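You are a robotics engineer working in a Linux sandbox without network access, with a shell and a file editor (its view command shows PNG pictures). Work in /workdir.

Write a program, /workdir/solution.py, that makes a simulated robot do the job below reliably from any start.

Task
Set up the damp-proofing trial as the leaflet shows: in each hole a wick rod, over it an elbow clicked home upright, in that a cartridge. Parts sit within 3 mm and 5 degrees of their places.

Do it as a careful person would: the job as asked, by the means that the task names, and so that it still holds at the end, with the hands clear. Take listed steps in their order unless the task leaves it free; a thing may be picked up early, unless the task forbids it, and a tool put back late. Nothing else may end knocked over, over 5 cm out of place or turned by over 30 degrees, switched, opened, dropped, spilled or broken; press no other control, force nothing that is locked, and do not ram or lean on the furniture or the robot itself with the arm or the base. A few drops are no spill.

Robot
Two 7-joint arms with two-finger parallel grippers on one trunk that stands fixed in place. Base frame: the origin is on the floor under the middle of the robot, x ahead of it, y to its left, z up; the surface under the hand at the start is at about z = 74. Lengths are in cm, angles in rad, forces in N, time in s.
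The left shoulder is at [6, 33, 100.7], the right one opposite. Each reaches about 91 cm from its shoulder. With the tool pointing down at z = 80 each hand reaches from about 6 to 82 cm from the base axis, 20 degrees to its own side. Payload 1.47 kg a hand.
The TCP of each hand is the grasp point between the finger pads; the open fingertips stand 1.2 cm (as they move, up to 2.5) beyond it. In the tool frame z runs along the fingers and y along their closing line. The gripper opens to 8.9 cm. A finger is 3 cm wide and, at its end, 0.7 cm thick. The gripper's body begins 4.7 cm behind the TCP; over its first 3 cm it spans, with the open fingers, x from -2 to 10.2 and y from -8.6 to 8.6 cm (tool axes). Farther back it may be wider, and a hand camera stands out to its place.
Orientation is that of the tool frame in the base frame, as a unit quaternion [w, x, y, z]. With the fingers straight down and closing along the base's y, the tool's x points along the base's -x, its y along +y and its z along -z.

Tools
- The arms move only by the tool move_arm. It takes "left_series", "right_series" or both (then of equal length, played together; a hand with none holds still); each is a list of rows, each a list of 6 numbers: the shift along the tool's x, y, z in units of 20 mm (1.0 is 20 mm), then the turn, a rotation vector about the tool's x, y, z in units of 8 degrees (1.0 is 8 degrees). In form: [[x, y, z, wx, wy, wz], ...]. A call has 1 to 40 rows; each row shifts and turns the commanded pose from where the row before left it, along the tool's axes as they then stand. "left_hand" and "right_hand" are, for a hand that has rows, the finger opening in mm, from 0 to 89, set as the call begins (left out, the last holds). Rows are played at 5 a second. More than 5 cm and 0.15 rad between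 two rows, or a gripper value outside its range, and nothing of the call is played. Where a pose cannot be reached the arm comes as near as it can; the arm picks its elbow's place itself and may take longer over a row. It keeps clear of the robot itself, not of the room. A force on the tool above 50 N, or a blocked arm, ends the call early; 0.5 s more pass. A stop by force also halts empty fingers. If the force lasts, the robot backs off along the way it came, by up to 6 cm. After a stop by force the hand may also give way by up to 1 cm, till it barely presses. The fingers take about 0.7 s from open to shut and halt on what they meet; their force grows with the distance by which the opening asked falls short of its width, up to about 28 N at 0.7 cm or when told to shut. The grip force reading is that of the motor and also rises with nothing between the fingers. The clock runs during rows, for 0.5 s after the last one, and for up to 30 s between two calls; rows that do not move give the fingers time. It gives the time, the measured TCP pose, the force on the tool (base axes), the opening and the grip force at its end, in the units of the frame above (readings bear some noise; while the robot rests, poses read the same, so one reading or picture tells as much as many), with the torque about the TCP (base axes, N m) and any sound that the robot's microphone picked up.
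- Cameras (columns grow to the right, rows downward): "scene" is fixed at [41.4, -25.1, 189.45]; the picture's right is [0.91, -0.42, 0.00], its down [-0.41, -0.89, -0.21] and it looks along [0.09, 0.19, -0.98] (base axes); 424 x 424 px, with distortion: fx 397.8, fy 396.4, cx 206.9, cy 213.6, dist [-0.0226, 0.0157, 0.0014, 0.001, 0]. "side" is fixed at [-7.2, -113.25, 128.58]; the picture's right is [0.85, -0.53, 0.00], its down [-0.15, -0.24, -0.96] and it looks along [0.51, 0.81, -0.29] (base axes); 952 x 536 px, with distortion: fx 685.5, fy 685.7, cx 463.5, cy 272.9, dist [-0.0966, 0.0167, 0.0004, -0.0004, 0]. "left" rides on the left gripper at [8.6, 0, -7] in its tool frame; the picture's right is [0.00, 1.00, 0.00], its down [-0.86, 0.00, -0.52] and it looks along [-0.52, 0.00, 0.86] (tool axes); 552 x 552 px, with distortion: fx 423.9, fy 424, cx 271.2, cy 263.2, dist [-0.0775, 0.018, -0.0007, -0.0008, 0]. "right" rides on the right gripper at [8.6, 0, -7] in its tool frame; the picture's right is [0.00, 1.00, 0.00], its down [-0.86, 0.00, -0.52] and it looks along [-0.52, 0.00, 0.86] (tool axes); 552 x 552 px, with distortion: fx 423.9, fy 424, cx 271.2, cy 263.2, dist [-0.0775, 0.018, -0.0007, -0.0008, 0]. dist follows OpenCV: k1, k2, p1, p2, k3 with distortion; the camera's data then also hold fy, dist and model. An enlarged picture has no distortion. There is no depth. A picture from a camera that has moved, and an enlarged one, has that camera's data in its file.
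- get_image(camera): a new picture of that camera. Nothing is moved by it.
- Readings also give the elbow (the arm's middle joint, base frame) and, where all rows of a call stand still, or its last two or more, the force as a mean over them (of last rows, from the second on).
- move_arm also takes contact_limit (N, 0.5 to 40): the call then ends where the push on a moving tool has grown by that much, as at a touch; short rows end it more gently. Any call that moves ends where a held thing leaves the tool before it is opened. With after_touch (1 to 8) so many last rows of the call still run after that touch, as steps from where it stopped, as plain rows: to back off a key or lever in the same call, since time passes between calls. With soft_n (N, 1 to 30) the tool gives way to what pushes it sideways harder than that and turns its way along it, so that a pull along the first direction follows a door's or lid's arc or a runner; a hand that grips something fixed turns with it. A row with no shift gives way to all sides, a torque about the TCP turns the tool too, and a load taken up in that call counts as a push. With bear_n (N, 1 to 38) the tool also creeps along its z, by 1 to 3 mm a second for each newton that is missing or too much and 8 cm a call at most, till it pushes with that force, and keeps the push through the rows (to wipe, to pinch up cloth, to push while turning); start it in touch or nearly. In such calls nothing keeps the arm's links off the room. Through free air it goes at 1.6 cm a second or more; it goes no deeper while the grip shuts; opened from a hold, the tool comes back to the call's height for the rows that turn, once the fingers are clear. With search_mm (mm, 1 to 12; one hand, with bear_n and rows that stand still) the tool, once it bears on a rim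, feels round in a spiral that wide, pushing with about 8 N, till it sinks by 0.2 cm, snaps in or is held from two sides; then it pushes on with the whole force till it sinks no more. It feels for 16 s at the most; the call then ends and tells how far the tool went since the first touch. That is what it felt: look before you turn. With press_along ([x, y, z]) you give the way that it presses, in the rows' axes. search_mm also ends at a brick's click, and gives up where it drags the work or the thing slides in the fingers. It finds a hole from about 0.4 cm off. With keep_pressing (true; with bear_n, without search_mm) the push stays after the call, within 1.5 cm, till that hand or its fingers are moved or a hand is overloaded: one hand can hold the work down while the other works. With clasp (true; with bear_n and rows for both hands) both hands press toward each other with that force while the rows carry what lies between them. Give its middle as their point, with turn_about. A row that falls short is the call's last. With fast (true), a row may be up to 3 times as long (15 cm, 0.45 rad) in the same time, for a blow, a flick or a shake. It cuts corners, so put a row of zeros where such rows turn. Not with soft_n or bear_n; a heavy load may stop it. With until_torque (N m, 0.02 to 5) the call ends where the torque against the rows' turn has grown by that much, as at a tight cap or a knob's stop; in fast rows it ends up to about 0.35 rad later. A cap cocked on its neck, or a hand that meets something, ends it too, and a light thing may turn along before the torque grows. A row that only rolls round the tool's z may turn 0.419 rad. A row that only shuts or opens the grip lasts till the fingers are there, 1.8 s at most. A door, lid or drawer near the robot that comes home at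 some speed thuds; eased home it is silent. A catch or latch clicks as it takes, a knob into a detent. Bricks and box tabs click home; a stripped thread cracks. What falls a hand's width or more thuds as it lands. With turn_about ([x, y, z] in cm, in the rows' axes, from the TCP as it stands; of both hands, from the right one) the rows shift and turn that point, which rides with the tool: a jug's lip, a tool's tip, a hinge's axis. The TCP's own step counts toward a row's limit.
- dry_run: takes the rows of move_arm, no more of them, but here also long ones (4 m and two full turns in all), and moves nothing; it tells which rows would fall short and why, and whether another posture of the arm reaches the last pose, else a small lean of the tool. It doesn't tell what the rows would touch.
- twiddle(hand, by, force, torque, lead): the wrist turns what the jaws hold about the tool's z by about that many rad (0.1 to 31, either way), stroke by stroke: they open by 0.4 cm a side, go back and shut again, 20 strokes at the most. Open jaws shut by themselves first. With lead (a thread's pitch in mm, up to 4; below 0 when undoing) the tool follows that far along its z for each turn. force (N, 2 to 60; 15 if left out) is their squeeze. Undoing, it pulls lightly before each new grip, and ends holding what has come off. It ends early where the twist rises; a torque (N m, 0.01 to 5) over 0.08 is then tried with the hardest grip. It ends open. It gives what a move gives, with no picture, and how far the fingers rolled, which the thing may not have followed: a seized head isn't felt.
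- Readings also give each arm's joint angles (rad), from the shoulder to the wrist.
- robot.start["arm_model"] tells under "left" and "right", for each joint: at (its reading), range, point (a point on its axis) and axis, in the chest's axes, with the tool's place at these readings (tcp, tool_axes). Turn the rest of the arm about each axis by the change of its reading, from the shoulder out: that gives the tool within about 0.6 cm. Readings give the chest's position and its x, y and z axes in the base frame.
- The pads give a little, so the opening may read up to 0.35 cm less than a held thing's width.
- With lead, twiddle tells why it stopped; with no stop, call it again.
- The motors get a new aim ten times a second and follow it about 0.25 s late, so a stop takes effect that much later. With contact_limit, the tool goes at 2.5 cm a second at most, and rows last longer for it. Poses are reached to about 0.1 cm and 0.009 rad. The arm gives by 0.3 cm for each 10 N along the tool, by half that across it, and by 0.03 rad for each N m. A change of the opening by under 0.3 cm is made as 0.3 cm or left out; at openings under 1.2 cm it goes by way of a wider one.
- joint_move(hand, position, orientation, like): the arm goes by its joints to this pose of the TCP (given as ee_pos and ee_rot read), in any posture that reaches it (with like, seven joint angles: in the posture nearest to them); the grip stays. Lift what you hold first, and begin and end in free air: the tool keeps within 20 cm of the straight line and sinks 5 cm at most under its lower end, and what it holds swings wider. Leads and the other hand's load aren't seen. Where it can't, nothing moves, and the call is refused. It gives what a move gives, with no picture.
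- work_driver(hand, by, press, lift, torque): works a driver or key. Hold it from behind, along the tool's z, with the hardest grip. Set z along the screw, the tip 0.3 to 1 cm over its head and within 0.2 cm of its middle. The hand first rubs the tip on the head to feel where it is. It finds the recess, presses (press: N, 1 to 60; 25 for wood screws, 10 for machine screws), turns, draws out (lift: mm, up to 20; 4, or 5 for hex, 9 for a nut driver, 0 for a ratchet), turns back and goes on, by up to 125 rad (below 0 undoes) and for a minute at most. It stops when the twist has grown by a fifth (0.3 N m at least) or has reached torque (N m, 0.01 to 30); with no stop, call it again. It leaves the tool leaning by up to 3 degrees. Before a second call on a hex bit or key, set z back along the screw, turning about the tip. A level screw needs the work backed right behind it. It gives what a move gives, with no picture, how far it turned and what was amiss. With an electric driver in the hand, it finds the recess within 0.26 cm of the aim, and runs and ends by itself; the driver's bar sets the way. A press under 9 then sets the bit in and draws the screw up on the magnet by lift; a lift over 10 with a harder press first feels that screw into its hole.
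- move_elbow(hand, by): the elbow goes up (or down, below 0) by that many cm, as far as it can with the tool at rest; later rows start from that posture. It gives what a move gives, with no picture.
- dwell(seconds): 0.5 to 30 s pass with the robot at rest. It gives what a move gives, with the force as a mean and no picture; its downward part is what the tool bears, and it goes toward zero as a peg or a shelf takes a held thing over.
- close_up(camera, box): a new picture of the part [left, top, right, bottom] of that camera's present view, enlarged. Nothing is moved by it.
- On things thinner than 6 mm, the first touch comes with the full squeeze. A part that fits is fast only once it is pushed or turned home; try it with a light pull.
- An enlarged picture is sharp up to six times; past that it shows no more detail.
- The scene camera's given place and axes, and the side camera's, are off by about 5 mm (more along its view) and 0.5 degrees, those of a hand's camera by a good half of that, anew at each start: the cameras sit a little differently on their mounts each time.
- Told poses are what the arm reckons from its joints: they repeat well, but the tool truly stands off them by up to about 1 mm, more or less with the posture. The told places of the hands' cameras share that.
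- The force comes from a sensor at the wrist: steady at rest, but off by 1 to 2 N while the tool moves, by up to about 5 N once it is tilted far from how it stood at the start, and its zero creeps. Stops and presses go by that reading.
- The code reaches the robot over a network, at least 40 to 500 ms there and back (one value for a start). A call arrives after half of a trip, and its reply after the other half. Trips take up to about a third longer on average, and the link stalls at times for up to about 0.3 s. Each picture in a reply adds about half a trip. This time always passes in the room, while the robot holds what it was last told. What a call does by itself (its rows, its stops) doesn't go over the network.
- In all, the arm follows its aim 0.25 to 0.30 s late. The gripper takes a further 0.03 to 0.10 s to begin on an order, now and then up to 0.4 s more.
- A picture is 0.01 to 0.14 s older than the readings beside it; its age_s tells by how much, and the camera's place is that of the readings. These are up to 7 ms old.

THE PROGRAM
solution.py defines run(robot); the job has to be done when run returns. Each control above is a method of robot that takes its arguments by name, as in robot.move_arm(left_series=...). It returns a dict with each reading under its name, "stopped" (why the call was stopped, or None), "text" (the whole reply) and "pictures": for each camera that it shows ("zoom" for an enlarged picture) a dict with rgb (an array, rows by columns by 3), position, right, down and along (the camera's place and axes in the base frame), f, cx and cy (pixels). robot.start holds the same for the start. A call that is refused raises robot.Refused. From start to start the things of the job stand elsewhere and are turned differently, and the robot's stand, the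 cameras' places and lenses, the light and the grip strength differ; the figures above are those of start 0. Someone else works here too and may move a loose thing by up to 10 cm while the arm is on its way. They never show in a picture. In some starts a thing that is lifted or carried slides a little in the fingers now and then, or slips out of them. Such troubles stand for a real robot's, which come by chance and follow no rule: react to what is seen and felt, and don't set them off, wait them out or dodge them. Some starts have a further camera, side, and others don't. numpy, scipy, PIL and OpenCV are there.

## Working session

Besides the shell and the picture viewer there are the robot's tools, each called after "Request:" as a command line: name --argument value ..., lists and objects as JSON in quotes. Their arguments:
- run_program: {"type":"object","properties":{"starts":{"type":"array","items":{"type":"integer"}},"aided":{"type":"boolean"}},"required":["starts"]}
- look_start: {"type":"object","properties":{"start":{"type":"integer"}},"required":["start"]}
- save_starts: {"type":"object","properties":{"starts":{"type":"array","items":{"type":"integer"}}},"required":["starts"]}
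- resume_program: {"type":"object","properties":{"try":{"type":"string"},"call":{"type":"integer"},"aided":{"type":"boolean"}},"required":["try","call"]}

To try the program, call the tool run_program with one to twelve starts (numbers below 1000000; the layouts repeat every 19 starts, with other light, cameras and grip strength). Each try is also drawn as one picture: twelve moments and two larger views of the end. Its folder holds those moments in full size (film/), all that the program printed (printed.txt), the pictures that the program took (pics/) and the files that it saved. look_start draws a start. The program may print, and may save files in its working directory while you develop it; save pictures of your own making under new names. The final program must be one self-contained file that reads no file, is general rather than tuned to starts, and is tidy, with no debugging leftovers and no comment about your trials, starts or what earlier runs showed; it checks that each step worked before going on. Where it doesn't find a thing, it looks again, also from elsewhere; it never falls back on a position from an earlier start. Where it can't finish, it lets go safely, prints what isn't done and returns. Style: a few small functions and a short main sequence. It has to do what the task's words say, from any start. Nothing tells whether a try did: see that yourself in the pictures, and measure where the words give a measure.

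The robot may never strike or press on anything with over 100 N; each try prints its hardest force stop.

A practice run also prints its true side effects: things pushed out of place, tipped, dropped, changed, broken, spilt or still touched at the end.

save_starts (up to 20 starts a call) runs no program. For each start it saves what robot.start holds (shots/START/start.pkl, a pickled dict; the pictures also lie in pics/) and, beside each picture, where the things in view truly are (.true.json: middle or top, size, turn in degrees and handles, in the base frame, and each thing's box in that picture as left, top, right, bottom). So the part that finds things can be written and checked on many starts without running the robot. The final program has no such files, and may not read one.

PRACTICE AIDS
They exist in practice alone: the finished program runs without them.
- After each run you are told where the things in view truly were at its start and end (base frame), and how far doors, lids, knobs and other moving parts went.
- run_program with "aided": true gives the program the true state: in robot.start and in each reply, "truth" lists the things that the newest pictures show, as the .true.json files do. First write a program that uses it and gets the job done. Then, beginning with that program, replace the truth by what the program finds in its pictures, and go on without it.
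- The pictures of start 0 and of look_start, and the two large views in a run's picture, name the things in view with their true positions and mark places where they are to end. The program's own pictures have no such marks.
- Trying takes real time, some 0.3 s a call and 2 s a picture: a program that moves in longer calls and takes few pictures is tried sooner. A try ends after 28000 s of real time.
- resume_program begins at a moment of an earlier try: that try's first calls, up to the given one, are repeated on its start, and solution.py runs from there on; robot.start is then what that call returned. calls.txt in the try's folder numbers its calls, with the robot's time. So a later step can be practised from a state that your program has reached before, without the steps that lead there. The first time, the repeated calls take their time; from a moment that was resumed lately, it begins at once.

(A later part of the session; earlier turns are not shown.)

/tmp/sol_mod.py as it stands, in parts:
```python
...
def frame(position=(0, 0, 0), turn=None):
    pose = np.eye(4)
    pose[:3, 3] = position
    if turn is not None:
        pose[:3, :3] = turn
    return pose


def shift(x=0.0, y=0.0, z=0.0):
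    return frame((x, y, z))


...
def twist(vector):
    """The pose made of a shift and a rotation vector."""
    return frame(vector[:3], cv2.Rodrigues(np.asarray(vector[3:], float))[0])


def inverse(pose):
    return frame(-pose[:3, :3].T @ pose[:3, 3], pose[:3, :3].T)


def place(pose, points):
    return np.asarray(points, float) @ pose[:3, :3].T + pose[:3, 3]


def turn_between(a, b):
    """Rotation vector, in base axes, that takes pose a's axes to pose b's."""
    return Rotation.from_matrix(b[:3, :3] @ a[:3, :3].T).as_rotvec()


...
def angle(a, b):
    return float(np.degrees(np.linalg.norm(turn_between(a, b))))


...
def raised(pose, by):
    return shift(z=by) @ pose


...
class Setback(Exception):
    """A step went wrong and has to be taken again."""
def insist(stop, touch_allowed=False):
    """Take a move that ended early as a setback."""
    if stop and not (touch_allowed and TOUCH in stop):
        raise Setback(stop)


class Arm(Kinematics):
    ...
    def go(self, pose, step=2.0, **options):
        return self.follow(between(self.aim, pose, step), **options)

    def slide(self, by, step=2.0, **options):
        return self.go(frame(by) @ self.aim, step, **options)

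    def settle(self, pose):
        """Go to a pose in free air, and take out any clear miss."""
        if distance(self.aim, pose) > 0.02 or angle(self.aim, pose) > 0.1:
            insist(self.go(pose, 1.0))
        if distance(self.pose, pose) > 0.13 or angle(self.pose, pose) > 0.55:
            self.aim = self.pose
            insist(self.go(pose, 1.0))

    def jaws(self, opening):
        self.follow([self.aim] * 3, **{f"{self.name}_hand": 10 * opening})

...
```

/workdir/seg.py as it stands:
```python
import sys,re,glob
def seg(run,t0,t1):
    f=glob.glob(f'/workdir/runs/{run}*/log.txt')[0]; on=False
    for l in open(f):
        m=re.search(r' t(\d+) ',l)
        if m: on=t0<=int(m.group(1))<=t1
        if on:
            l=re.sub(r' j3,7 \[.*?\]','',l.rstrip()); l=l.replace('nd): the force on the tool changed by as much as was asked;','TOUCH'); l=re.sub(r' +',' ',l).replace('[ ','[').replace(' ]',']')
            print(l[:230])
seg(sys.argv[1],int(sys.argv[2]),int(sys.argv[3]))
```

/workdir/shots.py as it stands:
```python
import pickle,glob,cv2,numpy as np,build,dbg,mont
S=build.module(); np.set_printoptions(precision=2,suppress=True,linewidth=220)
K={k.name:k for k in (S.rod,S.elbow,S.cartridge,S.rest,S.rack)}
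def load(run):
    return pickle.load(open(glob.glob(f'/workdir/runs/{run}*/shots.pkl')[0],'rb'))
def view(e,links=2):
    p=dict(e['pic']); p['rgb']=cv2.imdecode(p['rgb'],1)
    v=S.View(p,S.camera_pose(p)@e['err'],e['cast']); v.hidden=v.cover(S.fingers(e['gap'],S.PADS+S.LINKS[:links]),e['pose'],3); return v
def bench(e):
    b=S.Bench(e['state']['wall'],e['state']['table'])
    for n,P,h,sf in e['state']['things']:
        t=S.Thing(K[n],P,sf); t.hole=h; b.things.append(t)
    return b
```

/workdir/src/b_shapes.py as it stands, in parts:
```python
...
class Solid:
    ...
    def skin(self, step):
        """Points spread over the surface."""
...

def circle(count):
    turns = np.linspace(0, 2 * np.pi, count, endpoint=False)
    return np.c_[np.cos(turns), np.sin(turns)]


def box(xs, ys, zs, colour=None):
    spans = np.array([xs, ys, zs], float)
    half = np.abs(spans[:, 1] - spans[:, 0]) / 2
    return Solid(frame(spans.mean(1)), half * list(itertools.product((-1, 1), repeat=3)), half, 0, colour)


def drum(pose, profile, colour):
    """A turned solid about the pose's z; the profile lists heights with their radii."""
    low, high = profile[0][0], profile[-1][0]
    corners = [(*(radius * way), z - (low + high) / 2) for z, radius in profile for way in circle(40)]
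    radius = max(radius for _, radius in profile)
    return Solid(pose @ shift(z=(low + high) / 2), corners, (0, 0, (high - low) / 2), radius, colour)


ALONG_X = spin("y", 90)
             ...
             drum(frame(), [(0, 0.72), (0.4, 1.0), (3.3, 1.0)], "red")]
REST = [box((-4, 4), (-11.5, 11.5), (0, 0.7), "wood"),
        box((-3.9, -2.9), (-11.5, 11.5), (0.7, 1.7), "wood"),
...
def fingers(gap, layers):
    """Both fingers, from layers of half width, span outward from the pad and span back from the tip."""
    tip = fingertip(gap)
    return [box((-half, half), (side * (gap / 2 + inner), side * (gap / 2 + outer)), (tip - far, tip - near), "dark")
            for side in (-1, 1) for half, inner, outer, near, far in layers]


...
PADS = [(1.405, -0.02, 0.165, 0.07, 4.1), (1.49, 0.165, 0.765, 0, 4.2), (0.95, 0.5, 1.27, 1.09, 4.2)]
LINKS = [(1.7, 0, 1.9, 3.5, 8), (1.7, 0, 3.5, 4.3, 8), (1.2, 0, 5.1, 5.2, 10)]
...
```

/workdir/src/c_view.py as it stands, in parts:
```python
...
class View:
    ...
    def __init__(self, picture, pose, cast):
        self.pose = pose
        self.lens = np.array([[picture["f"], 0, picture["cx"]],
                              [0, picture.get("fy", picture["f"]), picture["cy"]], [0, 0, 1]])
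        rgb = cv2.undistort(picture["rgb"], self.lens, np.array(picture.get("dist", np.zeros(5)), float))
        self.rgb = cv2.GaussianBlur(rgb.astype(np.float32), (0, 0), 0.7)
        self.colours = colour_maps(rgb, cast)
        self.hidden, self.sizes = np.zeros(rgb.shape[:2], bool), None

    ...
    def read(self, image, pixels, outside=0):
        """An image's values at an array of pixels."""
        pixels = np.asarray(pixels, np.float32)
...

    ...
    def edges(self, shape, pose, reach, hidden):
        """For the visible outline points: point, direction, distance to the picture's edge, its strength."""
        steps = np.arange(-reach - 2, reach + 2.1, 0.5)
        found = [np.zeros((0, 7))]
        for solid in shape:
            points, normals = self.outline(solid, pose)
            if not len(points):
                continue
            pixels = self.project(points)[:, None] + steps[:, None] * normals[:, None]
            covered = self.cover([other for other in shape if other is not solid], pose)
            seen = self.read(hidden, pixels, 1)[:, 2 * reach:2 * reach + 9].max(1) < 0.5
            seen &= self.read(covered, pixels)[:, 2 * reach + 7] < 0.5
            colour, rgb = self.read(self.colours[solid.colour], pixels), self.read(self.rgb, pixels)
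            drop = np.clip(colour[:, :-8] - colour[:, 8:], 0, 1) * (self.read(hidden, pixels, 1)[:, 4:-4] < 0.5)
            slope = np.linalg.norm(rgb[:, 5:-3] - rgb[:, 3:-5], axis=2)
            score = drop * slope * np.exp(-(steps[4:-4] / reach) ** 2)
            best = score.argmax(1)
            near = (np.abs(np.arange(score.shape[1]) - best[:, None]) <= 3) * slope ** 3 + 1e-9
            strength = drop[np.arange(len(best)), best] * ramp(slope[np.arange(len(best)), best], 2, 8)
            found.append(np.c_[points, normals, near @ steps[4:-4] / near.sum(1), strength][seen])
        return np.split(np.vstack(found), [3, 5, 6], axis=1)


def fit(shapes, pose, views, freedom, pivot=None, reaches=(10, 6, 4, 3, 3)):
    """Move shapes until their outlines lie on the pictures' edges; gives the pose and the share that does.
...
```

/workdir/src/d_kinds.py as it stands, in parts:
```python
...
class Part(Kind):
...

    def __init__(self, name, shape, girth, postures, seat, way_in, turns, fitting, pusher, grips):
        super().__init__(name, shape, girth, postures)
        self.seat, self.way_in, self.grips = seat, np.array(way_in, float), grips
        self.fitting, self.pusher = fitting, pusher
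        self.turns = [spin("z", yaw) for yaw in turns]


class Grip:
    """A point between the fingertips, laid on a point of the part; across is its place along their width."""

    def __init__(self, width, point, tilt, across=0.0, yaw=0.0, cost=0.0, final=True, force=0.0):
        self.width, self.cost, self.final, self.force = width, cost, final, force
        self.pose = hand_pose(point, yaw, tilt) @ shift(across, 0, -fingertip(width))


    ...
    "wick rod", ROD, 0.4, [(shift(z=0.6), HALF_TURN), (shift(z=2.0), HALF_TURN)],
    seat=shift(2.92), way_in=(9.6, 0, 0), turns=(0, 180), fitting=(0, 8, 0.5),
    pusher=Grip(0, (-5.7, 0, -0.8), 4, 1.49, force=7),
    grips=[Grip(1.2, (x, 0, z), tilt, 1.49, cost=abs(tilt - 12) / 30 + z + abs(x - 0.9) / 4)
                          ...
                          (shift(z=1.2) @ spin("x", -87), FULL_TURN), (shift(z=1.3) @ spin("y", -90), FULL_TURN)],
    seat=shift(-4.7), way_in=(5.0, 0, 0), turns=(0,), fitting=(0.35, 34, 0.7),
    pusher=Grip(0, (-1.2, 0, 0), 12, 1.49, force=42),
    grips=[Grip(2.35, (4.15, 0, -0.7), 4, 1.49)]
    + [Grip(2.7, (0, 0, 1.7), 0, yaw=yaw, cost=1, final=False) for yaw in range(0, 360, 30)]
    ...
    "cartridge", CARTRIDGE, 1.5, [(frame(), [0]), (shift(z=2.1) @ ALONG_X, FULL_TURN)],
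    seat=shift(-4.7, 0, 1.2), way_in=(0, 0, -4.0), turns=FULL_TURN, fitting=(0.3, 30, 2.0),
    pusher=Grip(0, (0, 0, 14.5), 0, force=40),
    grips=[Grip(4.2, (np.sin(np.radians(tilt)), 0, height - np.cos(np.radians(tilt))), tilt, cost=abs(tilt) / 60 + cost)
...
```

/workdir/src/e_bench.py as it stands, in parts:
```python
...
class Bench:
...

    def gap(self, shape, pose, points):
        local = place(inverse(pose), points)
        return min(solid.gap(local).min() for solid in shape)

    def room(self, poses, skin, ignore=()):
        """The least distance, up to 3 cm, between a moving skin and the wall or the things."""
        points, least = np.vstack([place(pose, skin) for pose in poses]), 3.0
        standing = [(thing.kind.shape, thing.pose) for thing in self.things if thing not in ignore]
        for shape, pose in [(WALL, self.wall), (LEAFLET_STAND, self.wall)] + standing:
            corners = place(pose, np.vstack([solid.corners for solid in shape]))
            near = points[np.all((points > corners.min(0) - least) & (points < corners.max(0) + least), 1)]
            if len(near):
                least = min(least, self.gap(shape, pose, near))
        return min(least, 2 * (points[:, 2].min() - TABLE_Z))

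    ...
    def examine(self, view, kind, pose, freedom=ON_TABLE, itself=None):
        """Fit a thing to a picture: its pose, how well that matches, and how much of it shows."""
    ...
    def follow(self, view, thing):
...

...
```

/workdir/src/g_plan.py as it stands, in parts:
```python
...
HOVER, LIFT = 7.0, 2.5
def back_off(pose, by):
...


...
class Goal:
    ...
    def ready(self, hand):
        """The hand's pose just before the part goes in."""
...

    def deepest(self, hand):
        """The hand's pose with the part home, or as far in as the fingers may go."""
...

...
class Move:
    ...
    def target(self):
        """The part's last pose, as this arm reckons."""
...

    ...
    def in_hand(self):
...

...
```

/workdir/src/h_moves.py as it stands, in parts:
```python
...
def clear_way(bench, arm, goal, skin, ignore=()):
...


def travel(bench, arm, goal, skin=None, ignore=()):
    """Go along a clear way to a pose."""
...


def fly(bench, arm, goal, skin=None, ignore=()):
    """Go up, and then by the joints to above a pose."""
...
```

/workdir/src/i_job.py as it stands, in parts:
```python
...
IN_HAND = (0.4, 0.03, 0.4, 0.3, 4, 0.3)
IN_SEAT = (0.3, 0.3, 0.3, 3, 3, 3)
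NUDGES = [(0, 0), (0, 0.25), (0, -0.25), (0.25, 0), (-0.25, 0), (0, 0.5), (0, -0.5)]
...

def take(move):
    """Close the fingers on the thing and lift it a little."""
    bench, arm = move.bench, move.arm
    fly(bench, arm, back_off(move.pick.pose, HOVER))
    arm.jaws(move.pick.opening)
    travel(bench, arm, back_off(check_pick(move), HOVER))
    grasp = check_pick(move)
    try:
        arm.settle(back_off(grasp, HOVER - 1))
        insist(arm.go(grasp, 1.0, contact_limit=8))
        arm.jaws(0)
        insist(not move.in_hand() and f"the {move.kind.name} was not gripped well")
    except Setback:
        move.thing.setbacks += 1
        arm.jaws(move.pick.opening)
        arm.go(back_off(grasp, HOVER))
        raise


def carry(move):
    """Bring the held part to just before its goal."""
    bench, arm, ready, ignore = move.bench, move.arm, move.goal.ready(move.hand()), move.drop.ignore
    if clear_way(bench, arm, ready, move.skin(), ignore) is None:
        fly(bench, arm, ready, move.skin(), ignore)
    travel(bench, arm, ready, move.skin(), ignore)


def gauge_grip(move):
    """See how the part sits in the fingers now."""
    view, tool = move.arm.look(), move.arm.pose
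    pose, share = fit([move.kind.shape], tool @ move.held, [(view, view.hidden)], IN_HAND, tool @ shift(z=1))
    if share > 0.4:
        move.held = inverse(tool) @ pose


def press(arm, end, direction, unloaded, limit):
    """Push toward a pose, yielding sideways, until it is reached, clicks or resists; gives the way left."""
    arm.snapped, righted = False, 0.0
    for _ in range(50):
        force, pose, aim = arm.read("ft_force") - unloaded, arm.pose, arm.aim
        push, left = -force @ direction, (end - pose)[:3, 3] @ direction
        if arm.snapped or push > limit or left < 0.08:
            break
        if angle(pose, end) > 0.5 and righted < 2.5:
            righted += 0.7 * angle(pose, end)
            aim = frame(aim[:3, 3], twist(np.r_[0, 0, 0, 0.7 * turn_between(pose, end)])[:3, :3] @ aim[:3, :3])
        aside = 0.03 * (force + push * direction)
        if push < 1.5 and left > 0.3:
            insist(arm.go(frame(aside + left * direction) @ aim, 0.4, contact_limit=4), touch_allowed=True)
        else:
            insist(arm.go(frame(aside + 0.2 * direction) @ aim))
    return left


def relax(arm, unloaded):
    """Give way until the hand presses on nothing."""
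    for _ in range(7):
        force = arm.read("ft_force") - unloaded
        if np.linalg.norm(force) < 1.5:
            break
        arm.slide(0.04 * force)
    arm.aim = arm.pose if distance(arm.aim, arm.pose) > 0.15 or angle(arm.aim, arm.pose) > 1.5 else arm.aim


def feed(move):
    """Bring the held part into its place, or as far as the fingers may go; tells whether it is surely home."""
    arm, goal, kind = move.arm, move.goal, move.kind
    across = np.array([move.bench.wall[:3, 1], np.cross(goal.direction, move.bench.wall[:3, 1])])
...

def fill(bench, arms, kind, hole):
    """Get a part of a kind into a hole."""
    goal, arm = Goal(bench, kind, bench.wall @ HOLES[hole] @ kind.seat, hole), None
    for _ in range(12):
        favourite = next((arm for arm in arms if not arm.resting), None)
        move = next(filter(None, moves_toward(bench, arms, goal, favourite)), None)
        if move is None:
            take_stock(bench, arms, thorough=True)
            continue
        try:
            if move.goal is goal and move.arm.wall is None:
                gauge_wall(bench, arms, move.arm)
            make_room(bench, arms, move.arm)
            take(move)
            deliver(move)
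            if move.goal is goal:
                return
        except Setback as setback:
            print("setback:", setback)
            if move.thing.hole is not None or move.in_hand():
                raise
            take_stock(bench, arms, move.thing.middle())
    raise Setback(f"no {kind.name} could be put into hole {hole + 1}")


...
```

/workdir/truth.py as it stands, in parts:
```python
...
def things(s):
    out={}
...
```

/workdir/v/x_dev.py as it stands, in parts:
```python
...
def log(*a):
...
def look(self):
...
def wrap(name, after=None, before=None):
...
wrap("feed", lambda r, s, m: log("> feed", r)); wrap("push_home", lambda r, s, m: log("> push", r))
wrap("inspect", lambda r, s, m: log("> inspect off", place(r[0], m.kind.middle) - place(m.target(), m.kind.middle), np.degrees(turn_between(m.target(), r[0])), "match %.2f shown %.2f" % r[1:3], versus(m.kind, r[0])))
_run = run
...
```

```bash
cd /workdir
python3 - <<'E'
p='src/b_shapes.py'; t=open(p).read()
old=t[t.index("ROD = ["):t.index("REST = [")]
new='''ROD = [drum(ALONG_X, [(-5.7, 0.46), (-5.52, 0.6), (5.52, 0.6), (5.7, 0.46)], "pale")]
ELBOW = [box((-1.355, 4.65), (-1.17, 1.17), (-1.16, 1.16), "blue"),
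         drum(frame(), [(1.16, 1.36), (3.91, 1.36)], "blue"),
         drum(ALONG_X, [(4.65, 1.02), (5.78, 1.02), (5.93, 0.87)], "blue")]
CARTRIDGE = [drum(frame(), [(3.3, 1.1), (4.28, 2.1), (14.24, 2.1), (14.47, 1.93)], "label"),
             drum(frame(), [(0, 0.72), (0.4, 1.03), (3.3, 1.03)], "red")]
'''
t=t.replace(old,new); open(p,'w').write(t)

p='src/c_view.py'; t=open(p).read()
t=t.replace("self.hidden, self.sizes = np.zeros(rgb.shape[:2], bool), None","self.hidden, self.sizes, self.blockers = np.zeros(rgb.shape[:2], bool), None, None")
t=t.replace('''            colour, rgb = self.read(''','''            if self.blockers:
                rays = points + np.linspace(0.03, 0.6, 20)[:, None, None] * (self.pose[:3, 3] - points)
                seen &= gaps(*self.blockers, rays.reshape(-1, 3)).reshape(20, -1).min(0) > 0.04
            colour, rgb = self.read(''')
open(p,'w').write(t)

p='src/b_shapes.py'; t=open(p).read()
t=t.replace('''def circle(count):''','''def gaps(shape, pose, points):
    """Distance of each point from a shape."""
    local = place(inverse(pose), points)
    return np.min([solid.gap(local) for solid in shape], 0)


def circle(count):''')
open(p,'w').write(t)
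import re
for p in ('src/e_bench.py','src/g_plan.py','src/h_moves.py'):
    t=open(p).read()
    if 'e_bench' in p:
        t=t.replace(t[t.index("    def gap(self, shape"):t.index("    def room(")],"")
    out='';i=0
    for m in re.finditer(r'(self|bench)\.gap\(',t):
        j=m.end();d=1
        while d: d+= {'(':1,')':-1}.get(t[j],0); j+=1
        out+=t[i:m.start()]+'gaps('+t[m.end():j]+'.min()'; i=j
    open(p,'w').write(out+t[i:])

p='src/d_kinds.py'; t=open(p).read()
t=t.replace("seat, way_in, turns, fitting, pusher, grips):","seat, way_in, turns, force, slack, pusher, grips):").replace("self.fitting, self.pusher = fitting, pusher","self.force, self.slack, self.pusher = force, slack, pusher")
t=t.replace(", final=True, force=0.0):\n        self.width, self.cost, self.final, self.force = width, cost, final, force",", final=True):\n        self.width, self.cost, self.final = width, cost, final")
t=t.replace("fitting=(0, 8, 0.5)","force=10, slack=0.5").replace(", force=7)",")").replace("fitting=(0.35, 34, 0.7)","force=34, slack=0.7").replace(", force=42)",")").replace("fitting=(0.3, 30, 2.0)","force=34, slack=1.5").replace(", force=40)",")")
t=t.replace("seat=shift(-4.7)","seat=shift(-4.65)").replace("seat=shift(-4.7, 0, 1.2)","seat=shift(-4.65, 0, 1.2)").replace("Grip(0, (-1.2, 0, 0), 12","Grip(0, (-1.35, 0, 0), 8").replace("(4.15, 0, -0.7)","(4.1, 0, -0.7)")
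open(p,'w').write(t)

p='src/i_job.py'; t=open(p).read()
old=t[t.index("def gauge_grip("):t.index("def fill(")]
new='''def gauge_grip(move):
    """See how the part sits in the fingers now."""
    view, tool = move.arm.look(), move.arm.pose
    view.blockers = fingers(move.arm.gap, PADS + LINKS[:2]), tool
    pose, share = fit([move.kind.shape], tool @ move.held, [(view, np.zeros_like(view.hidden))], IN_HAND, tool @ shift(z=1))
    if share > 0.4:
        move.held = inverse(tool) @ pose


def press(arm, end, direction, unloaded, limit, beyond=0.0, bottoms=False):
    """Push toward a pose, yielding sideways, until it is passed, clicks or resists; gives the way left.

    What bottoms is home once it stands still near the pose under clearly more force than it took to slide.
    """
    arm.snapped, righted, sliding, before = False, 0.0, 0.0, np.inf
    for _ in range(40):
        force, pose, aim = arm.read("ft_force") - unloaded, arm.pose, arm.aim
        push, left = -force @ direction, (end - pose)[:3, 3] @ direction
        sliding, before = max(sliding, push) if before - left > 0.12 else sliding, left
        if arm.snapped or push > limit or left + beyond < 0.08 or bottoms and left < 0.35 and push > sliding + 4:
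            break
        if angle(pose, end) > 0.5 and righted < 2.5:
            righted += 0.7 * angle(pose, end)
            aim = frame(aim[:3, 3], twist(np.r_[0, 0, 0, 0.7 * turn_between(pose, end)])[:3, :3] @ aim[:3, :3])
        step = np.clip(left - 0.1, 0.3 if beyond else 0.15, 0.5 if push < limit - 8 else 0.3)
        insist(arm.go(frame(step * direction + 0.03 * (force + push * direction)) @ aim, 0.25))
    arm.go(arm.pose)
    return left


def approach_to_touch(arm, pose, force=8):
    insist(arm.go(pose, 0.4, contact_limit=force), touch_allowed=True)


def feed(move):
    """Bring the held part into its place, or as far as the fingers may go; tells whether it is surely home."""
    arm, goal, kind = move.arm, move.goal, move.kind
    across = np.array([move.bench.wall[:3, 1], np.cross(goal.direction, move.bench.wall[:3, 1])])
    for nudge in NUDGES:
        gauge_grip(move)
        hand = frame(nudge @ across) @ move.hand()
        arm.settle(goal.ready(hand))
        unloaded, end = arm.read("ft_force"), goal.deepest(hand)
        if goal.hole is None:
            approach_to_touch(arm, raised(hand, -0.5), 3)
            arm.go(arm.pose)
            return True
        approach_to_touch(arm, end)
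        left = press(arm, end, goal.direction, unloaded, kind.force, 0.35 * (kind is not rod), kind is cartridge)
        if left < kind.slack:
            return kind is cartridge and abs(left) < 0.3 or arm.snapped
        insist(arm.slide(-goal.direction * ((arm.aim - goal.ready(hand))[:3, 3] @ goal.direction), 1.0))
    raise Setback(f"the {kind.name} does not go in")


def push_home(move):
    """Push a part that sits in its hole the rest of the way with the closed fingers, lifting its drooping end."""
    arm, way, kind = move.arm, move.goal.direction, move.kind
    hand = move.target() @ kind.pusher.pose
    left = max(0.3, (move.hand() - arm.pose)[:3, 3] @ way)
    behind = raised(frame(-way * (left + 0.5)) @ hand, -min(left, 0.8) * (1 + way[2]))
    insist(arm.slide(-way * ((arm.aim - behind)[:3, 3] @ way)))
    arm.settle(behind)
    arm.jaws(0)
    unloaded = arm.read("ft_force")
    insist(arm.go(frame(-way * max(0.2, left - 1.6)) @ hand, 0.3, contact_limit=20), touch_allowed=True)
    left = press(arm, hand, way, unloaded, kind.force + 8, 0.5, kind is not elbow)
    insist(arm.slide(-1.5 * way))
    return arm.snapped or abs(left) < 0.3


def inspect(move):
    """Look at the part just put in its place."""
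    bench, arm, thing = move.bench, move.arm, move.thing
    insist(arm.go(back_off(arm.aim, 4)))
    if move.kind is not cartridge:
        return move.target(), 0, 0
    view = arm.look()
    pose, match, shown = bench.examine(view, move.kind, move.target(), IN_SEAT, thing)
    return pose, match, shown


def deliver(move):
    arm, thing, goal = move.arm, move.thing, move.goal
    insist(arm.go(raised(arm.aim, LIFT), 0.6))
    carry(move)
    home = feed(move)
    arm.jaws(move.drop.opening)
    thing.pose, thing.hole, thing.seen_from = goal.pose @ move.drop.turn, goal.hole, np.inf
    if not home:
        home = push_home(move)
    inspect(move)
    insist(not home and "not home")


'''
t=t.replace(old,new)
t=t.replace('''    if clear_way(bench, arm, ready, move.skin(), ignore) is None:
        fly(bench, arm, ready, move.skin(), ignore)
    travel(bench, arm, ready, move.skin(), ignore)
''','''    way = clear_way(bench, arm, ready, move.skin(), ignore)
    if way:
        return insist(arm.follow(way))
    fly(bench, arm, ready, move.skin(), ignore)
    travel(bench, arm, ready, move.skin(), ignore)
''')
t=t.replace('''            take(move)
            deliver(move)
''','''            take(move)
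            try:
                deliver(move)
            except Setback:
                if move.thing.hole is None and not move.in_hand():
                    bench.things.remove(move.thing)
                    move.thing.pose = move.arm.pose
                raise
''')
t=t.replace("if move.thing.hole is not None or move.in_hand():","if move.thing.hole is not None or move.in_hand() and move.arm.read(\"finger_force\") > 5:")
open(p,'w').write(t)
p='v/x_dev.py'; t=open(p).read()
t=t.replace('''wrap("inspect", lambda r, s, m: log(''','''wrap("inspect", lambda r, s, m: r[1] and log(''')
open(p,'w').write(t)
E
grep -n "gaps(" src/*.py | cut -c1-170; cat > t16.py <<'E'
from shots import *
L=load('016'); out=[]
for i,e in enumerate(L):
  if e['why']=='gauge_grip':
    v=view(e); k=K[e['move']['kind']]; tool=e['pose']; h0=S.inverse(e['move']['grip'])
    v.blockers=S.fingers(e['gap'],S.PADS+S.LINKS[:2]),tool
    P,sh=S.fit([k.shape],tool@h0,[(v,np.zeros_like(v.hidden))],S.IN_HAND,tool@S.shift(z=1)); h=S.inverse(tool)@P
    tip={'wick rod':(5.7,0,0),'elbow':(5.9,0,0),'cartridge':(0,0,0)}[k.name]
    print(i,e['arm'][0],k.name,round(sh,2),'tip',S.place(h,tip)-S.place(h0,tip),np.degrees(S.turn_between(h0,h)))
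E
python3 t16.py
```

```text
src/b_shapes.py:29:def gaps(shape, pose, points):
src/c_view.py:104:                seen &= gaps(*self.blockers, rays.reshape(-1, 3)).reshape(20, -1).min(0) > 0.04
src/e_bench.py:75:                least = min(least, gaps(shape, pose, near).min())
src/e_bench.py:87:        if gaps(WALL, self.wall, sight.reshape(-1, 3)).min() < -0.3:
src/e_bench.py:165:        if self.inland(middle) < -1 or gaps(WALL + LEAFLET_STAND, self.wall, skin).min() < -1:
src/e_bench.py:168:            on_rest = any(gaps(REST, thing.pose, [middle * (1, 1, 0) + (0, 0, TABLE_Z)]).min() < 0.5 for thing in self.all(rest))
src/g_plan.py:165:        room = min([gaps(other.kind.shape, other.pose, column + spot).min() for other in others
src/h_moves.py:75:                + max(0, 1 - gaps(WALL, bench.wall, sight).min()) + 9 * (bench.room([pose], hand_skin(8.9)) < 3))
2 r cartridge 0.74 tip [ 0.07 -0.06  0.03] [-0.16  0.16  0.01]
6 r cartridge 0.85 tip [-0.03  0.    0.03] [-0.28 -0.19 -0.01]
14 l wick rod 0.9 tip [ 0.11 -0.   -0.13] [ 0.    0.24 -0.14]
18 l wick rod 0.89 tip [-0.09  0.05 -0.12] [-0.03  0.43 -0.13]
22 l wick rod 0.99 tip [0.14 0.04 0.  ] [-0.03  0.4  -0.29]
26 l wick rod 0.99 tip [ 0.12  0.05 -0.08] [-0.07  0.16 -0.21]
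30 r cartridge 0.88 tip [-0.04 -0.05 -0.03] [-0.05 -0.42 -0.02]
37 r wick rod 0.89 tip [-0.07 -0.02 -0.04] [ 0.02  0.7  -0.24]
41 l elbow 0.79 tip [0.02 0.06 0.06] [-0.1  -2.25 -0.14]
45 l elbow 0.96 tip [-0.03 -0.01 -0.17] [ 0.01 -1.37 -0.12]
49 l elbow 0.99 tip [ 0.   -0.   -0.19] [-0.13 -1.26  0.03]
53 l elbow 0.94 tip [-0.09 -0.   -0.19] [-0.06 -1.35  0.02]
57 l elbow 0.95 tip [-0.09  0.   -0.3 ] [ 0.01 -1.69 -0.05]
61 l elbow 0.88 tip [0.05 0.05 0.05] [-0.17 -0.81 -0.04]
65 r elbow 0.95 tip [-0.04 -0.   -0.17] [ 0.11 -0.77 -0.12]
69 l cartridge 0.49 tip [-0.09  0.   -0.15] [ 0.13 -1.1   0.03]
73 r cartridge 0.65 tip [-0.01 -0.02 -0.07] [-0.17 -1.2  -0.07]
77 r cartridge 0.82 tip [-0.02  0.01 -0.05] [-0.23 -0.19 -0.  ]
81 r cartridge 0.91 tip [ 0.05  0.   -0.  ] [-0.36 -0.13 -0.02]
85 r cartridge 0.88 tip [-0.04 -0.01 -0.07] [-0.35 -0.53 -0.02]
```

```bash
cd /workdir && ls && wc -l src/*.py
```

```text
base.py
build.py
cam.py
data.py
dbg.py
kin.py
mont.py
pics
runs
seg.py
shots
shots.py
solution.py
src
start0
t1.py
t10.py
t11.py
t12.py
t13.py
t14.py
t15.py
t16.py
t17.py
t2.py
t3.py
t4.py
t5.py
t6.py
t7.py
t8.py
t9.py
truth.py
v
walls.py
   90 src/a_geom.py
   96 src/b_shapes.py
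  142 src/c_view.py
   25 src/collect.py
   60 src/d_kinds.py
  190 src/e_bench.py
  212 src/f_arm.py
  209 src/g_plan.py
  113 src/h_moves.py
  186 src/i_job.py
   64 src/kin_tmp.py
 1387 total
```

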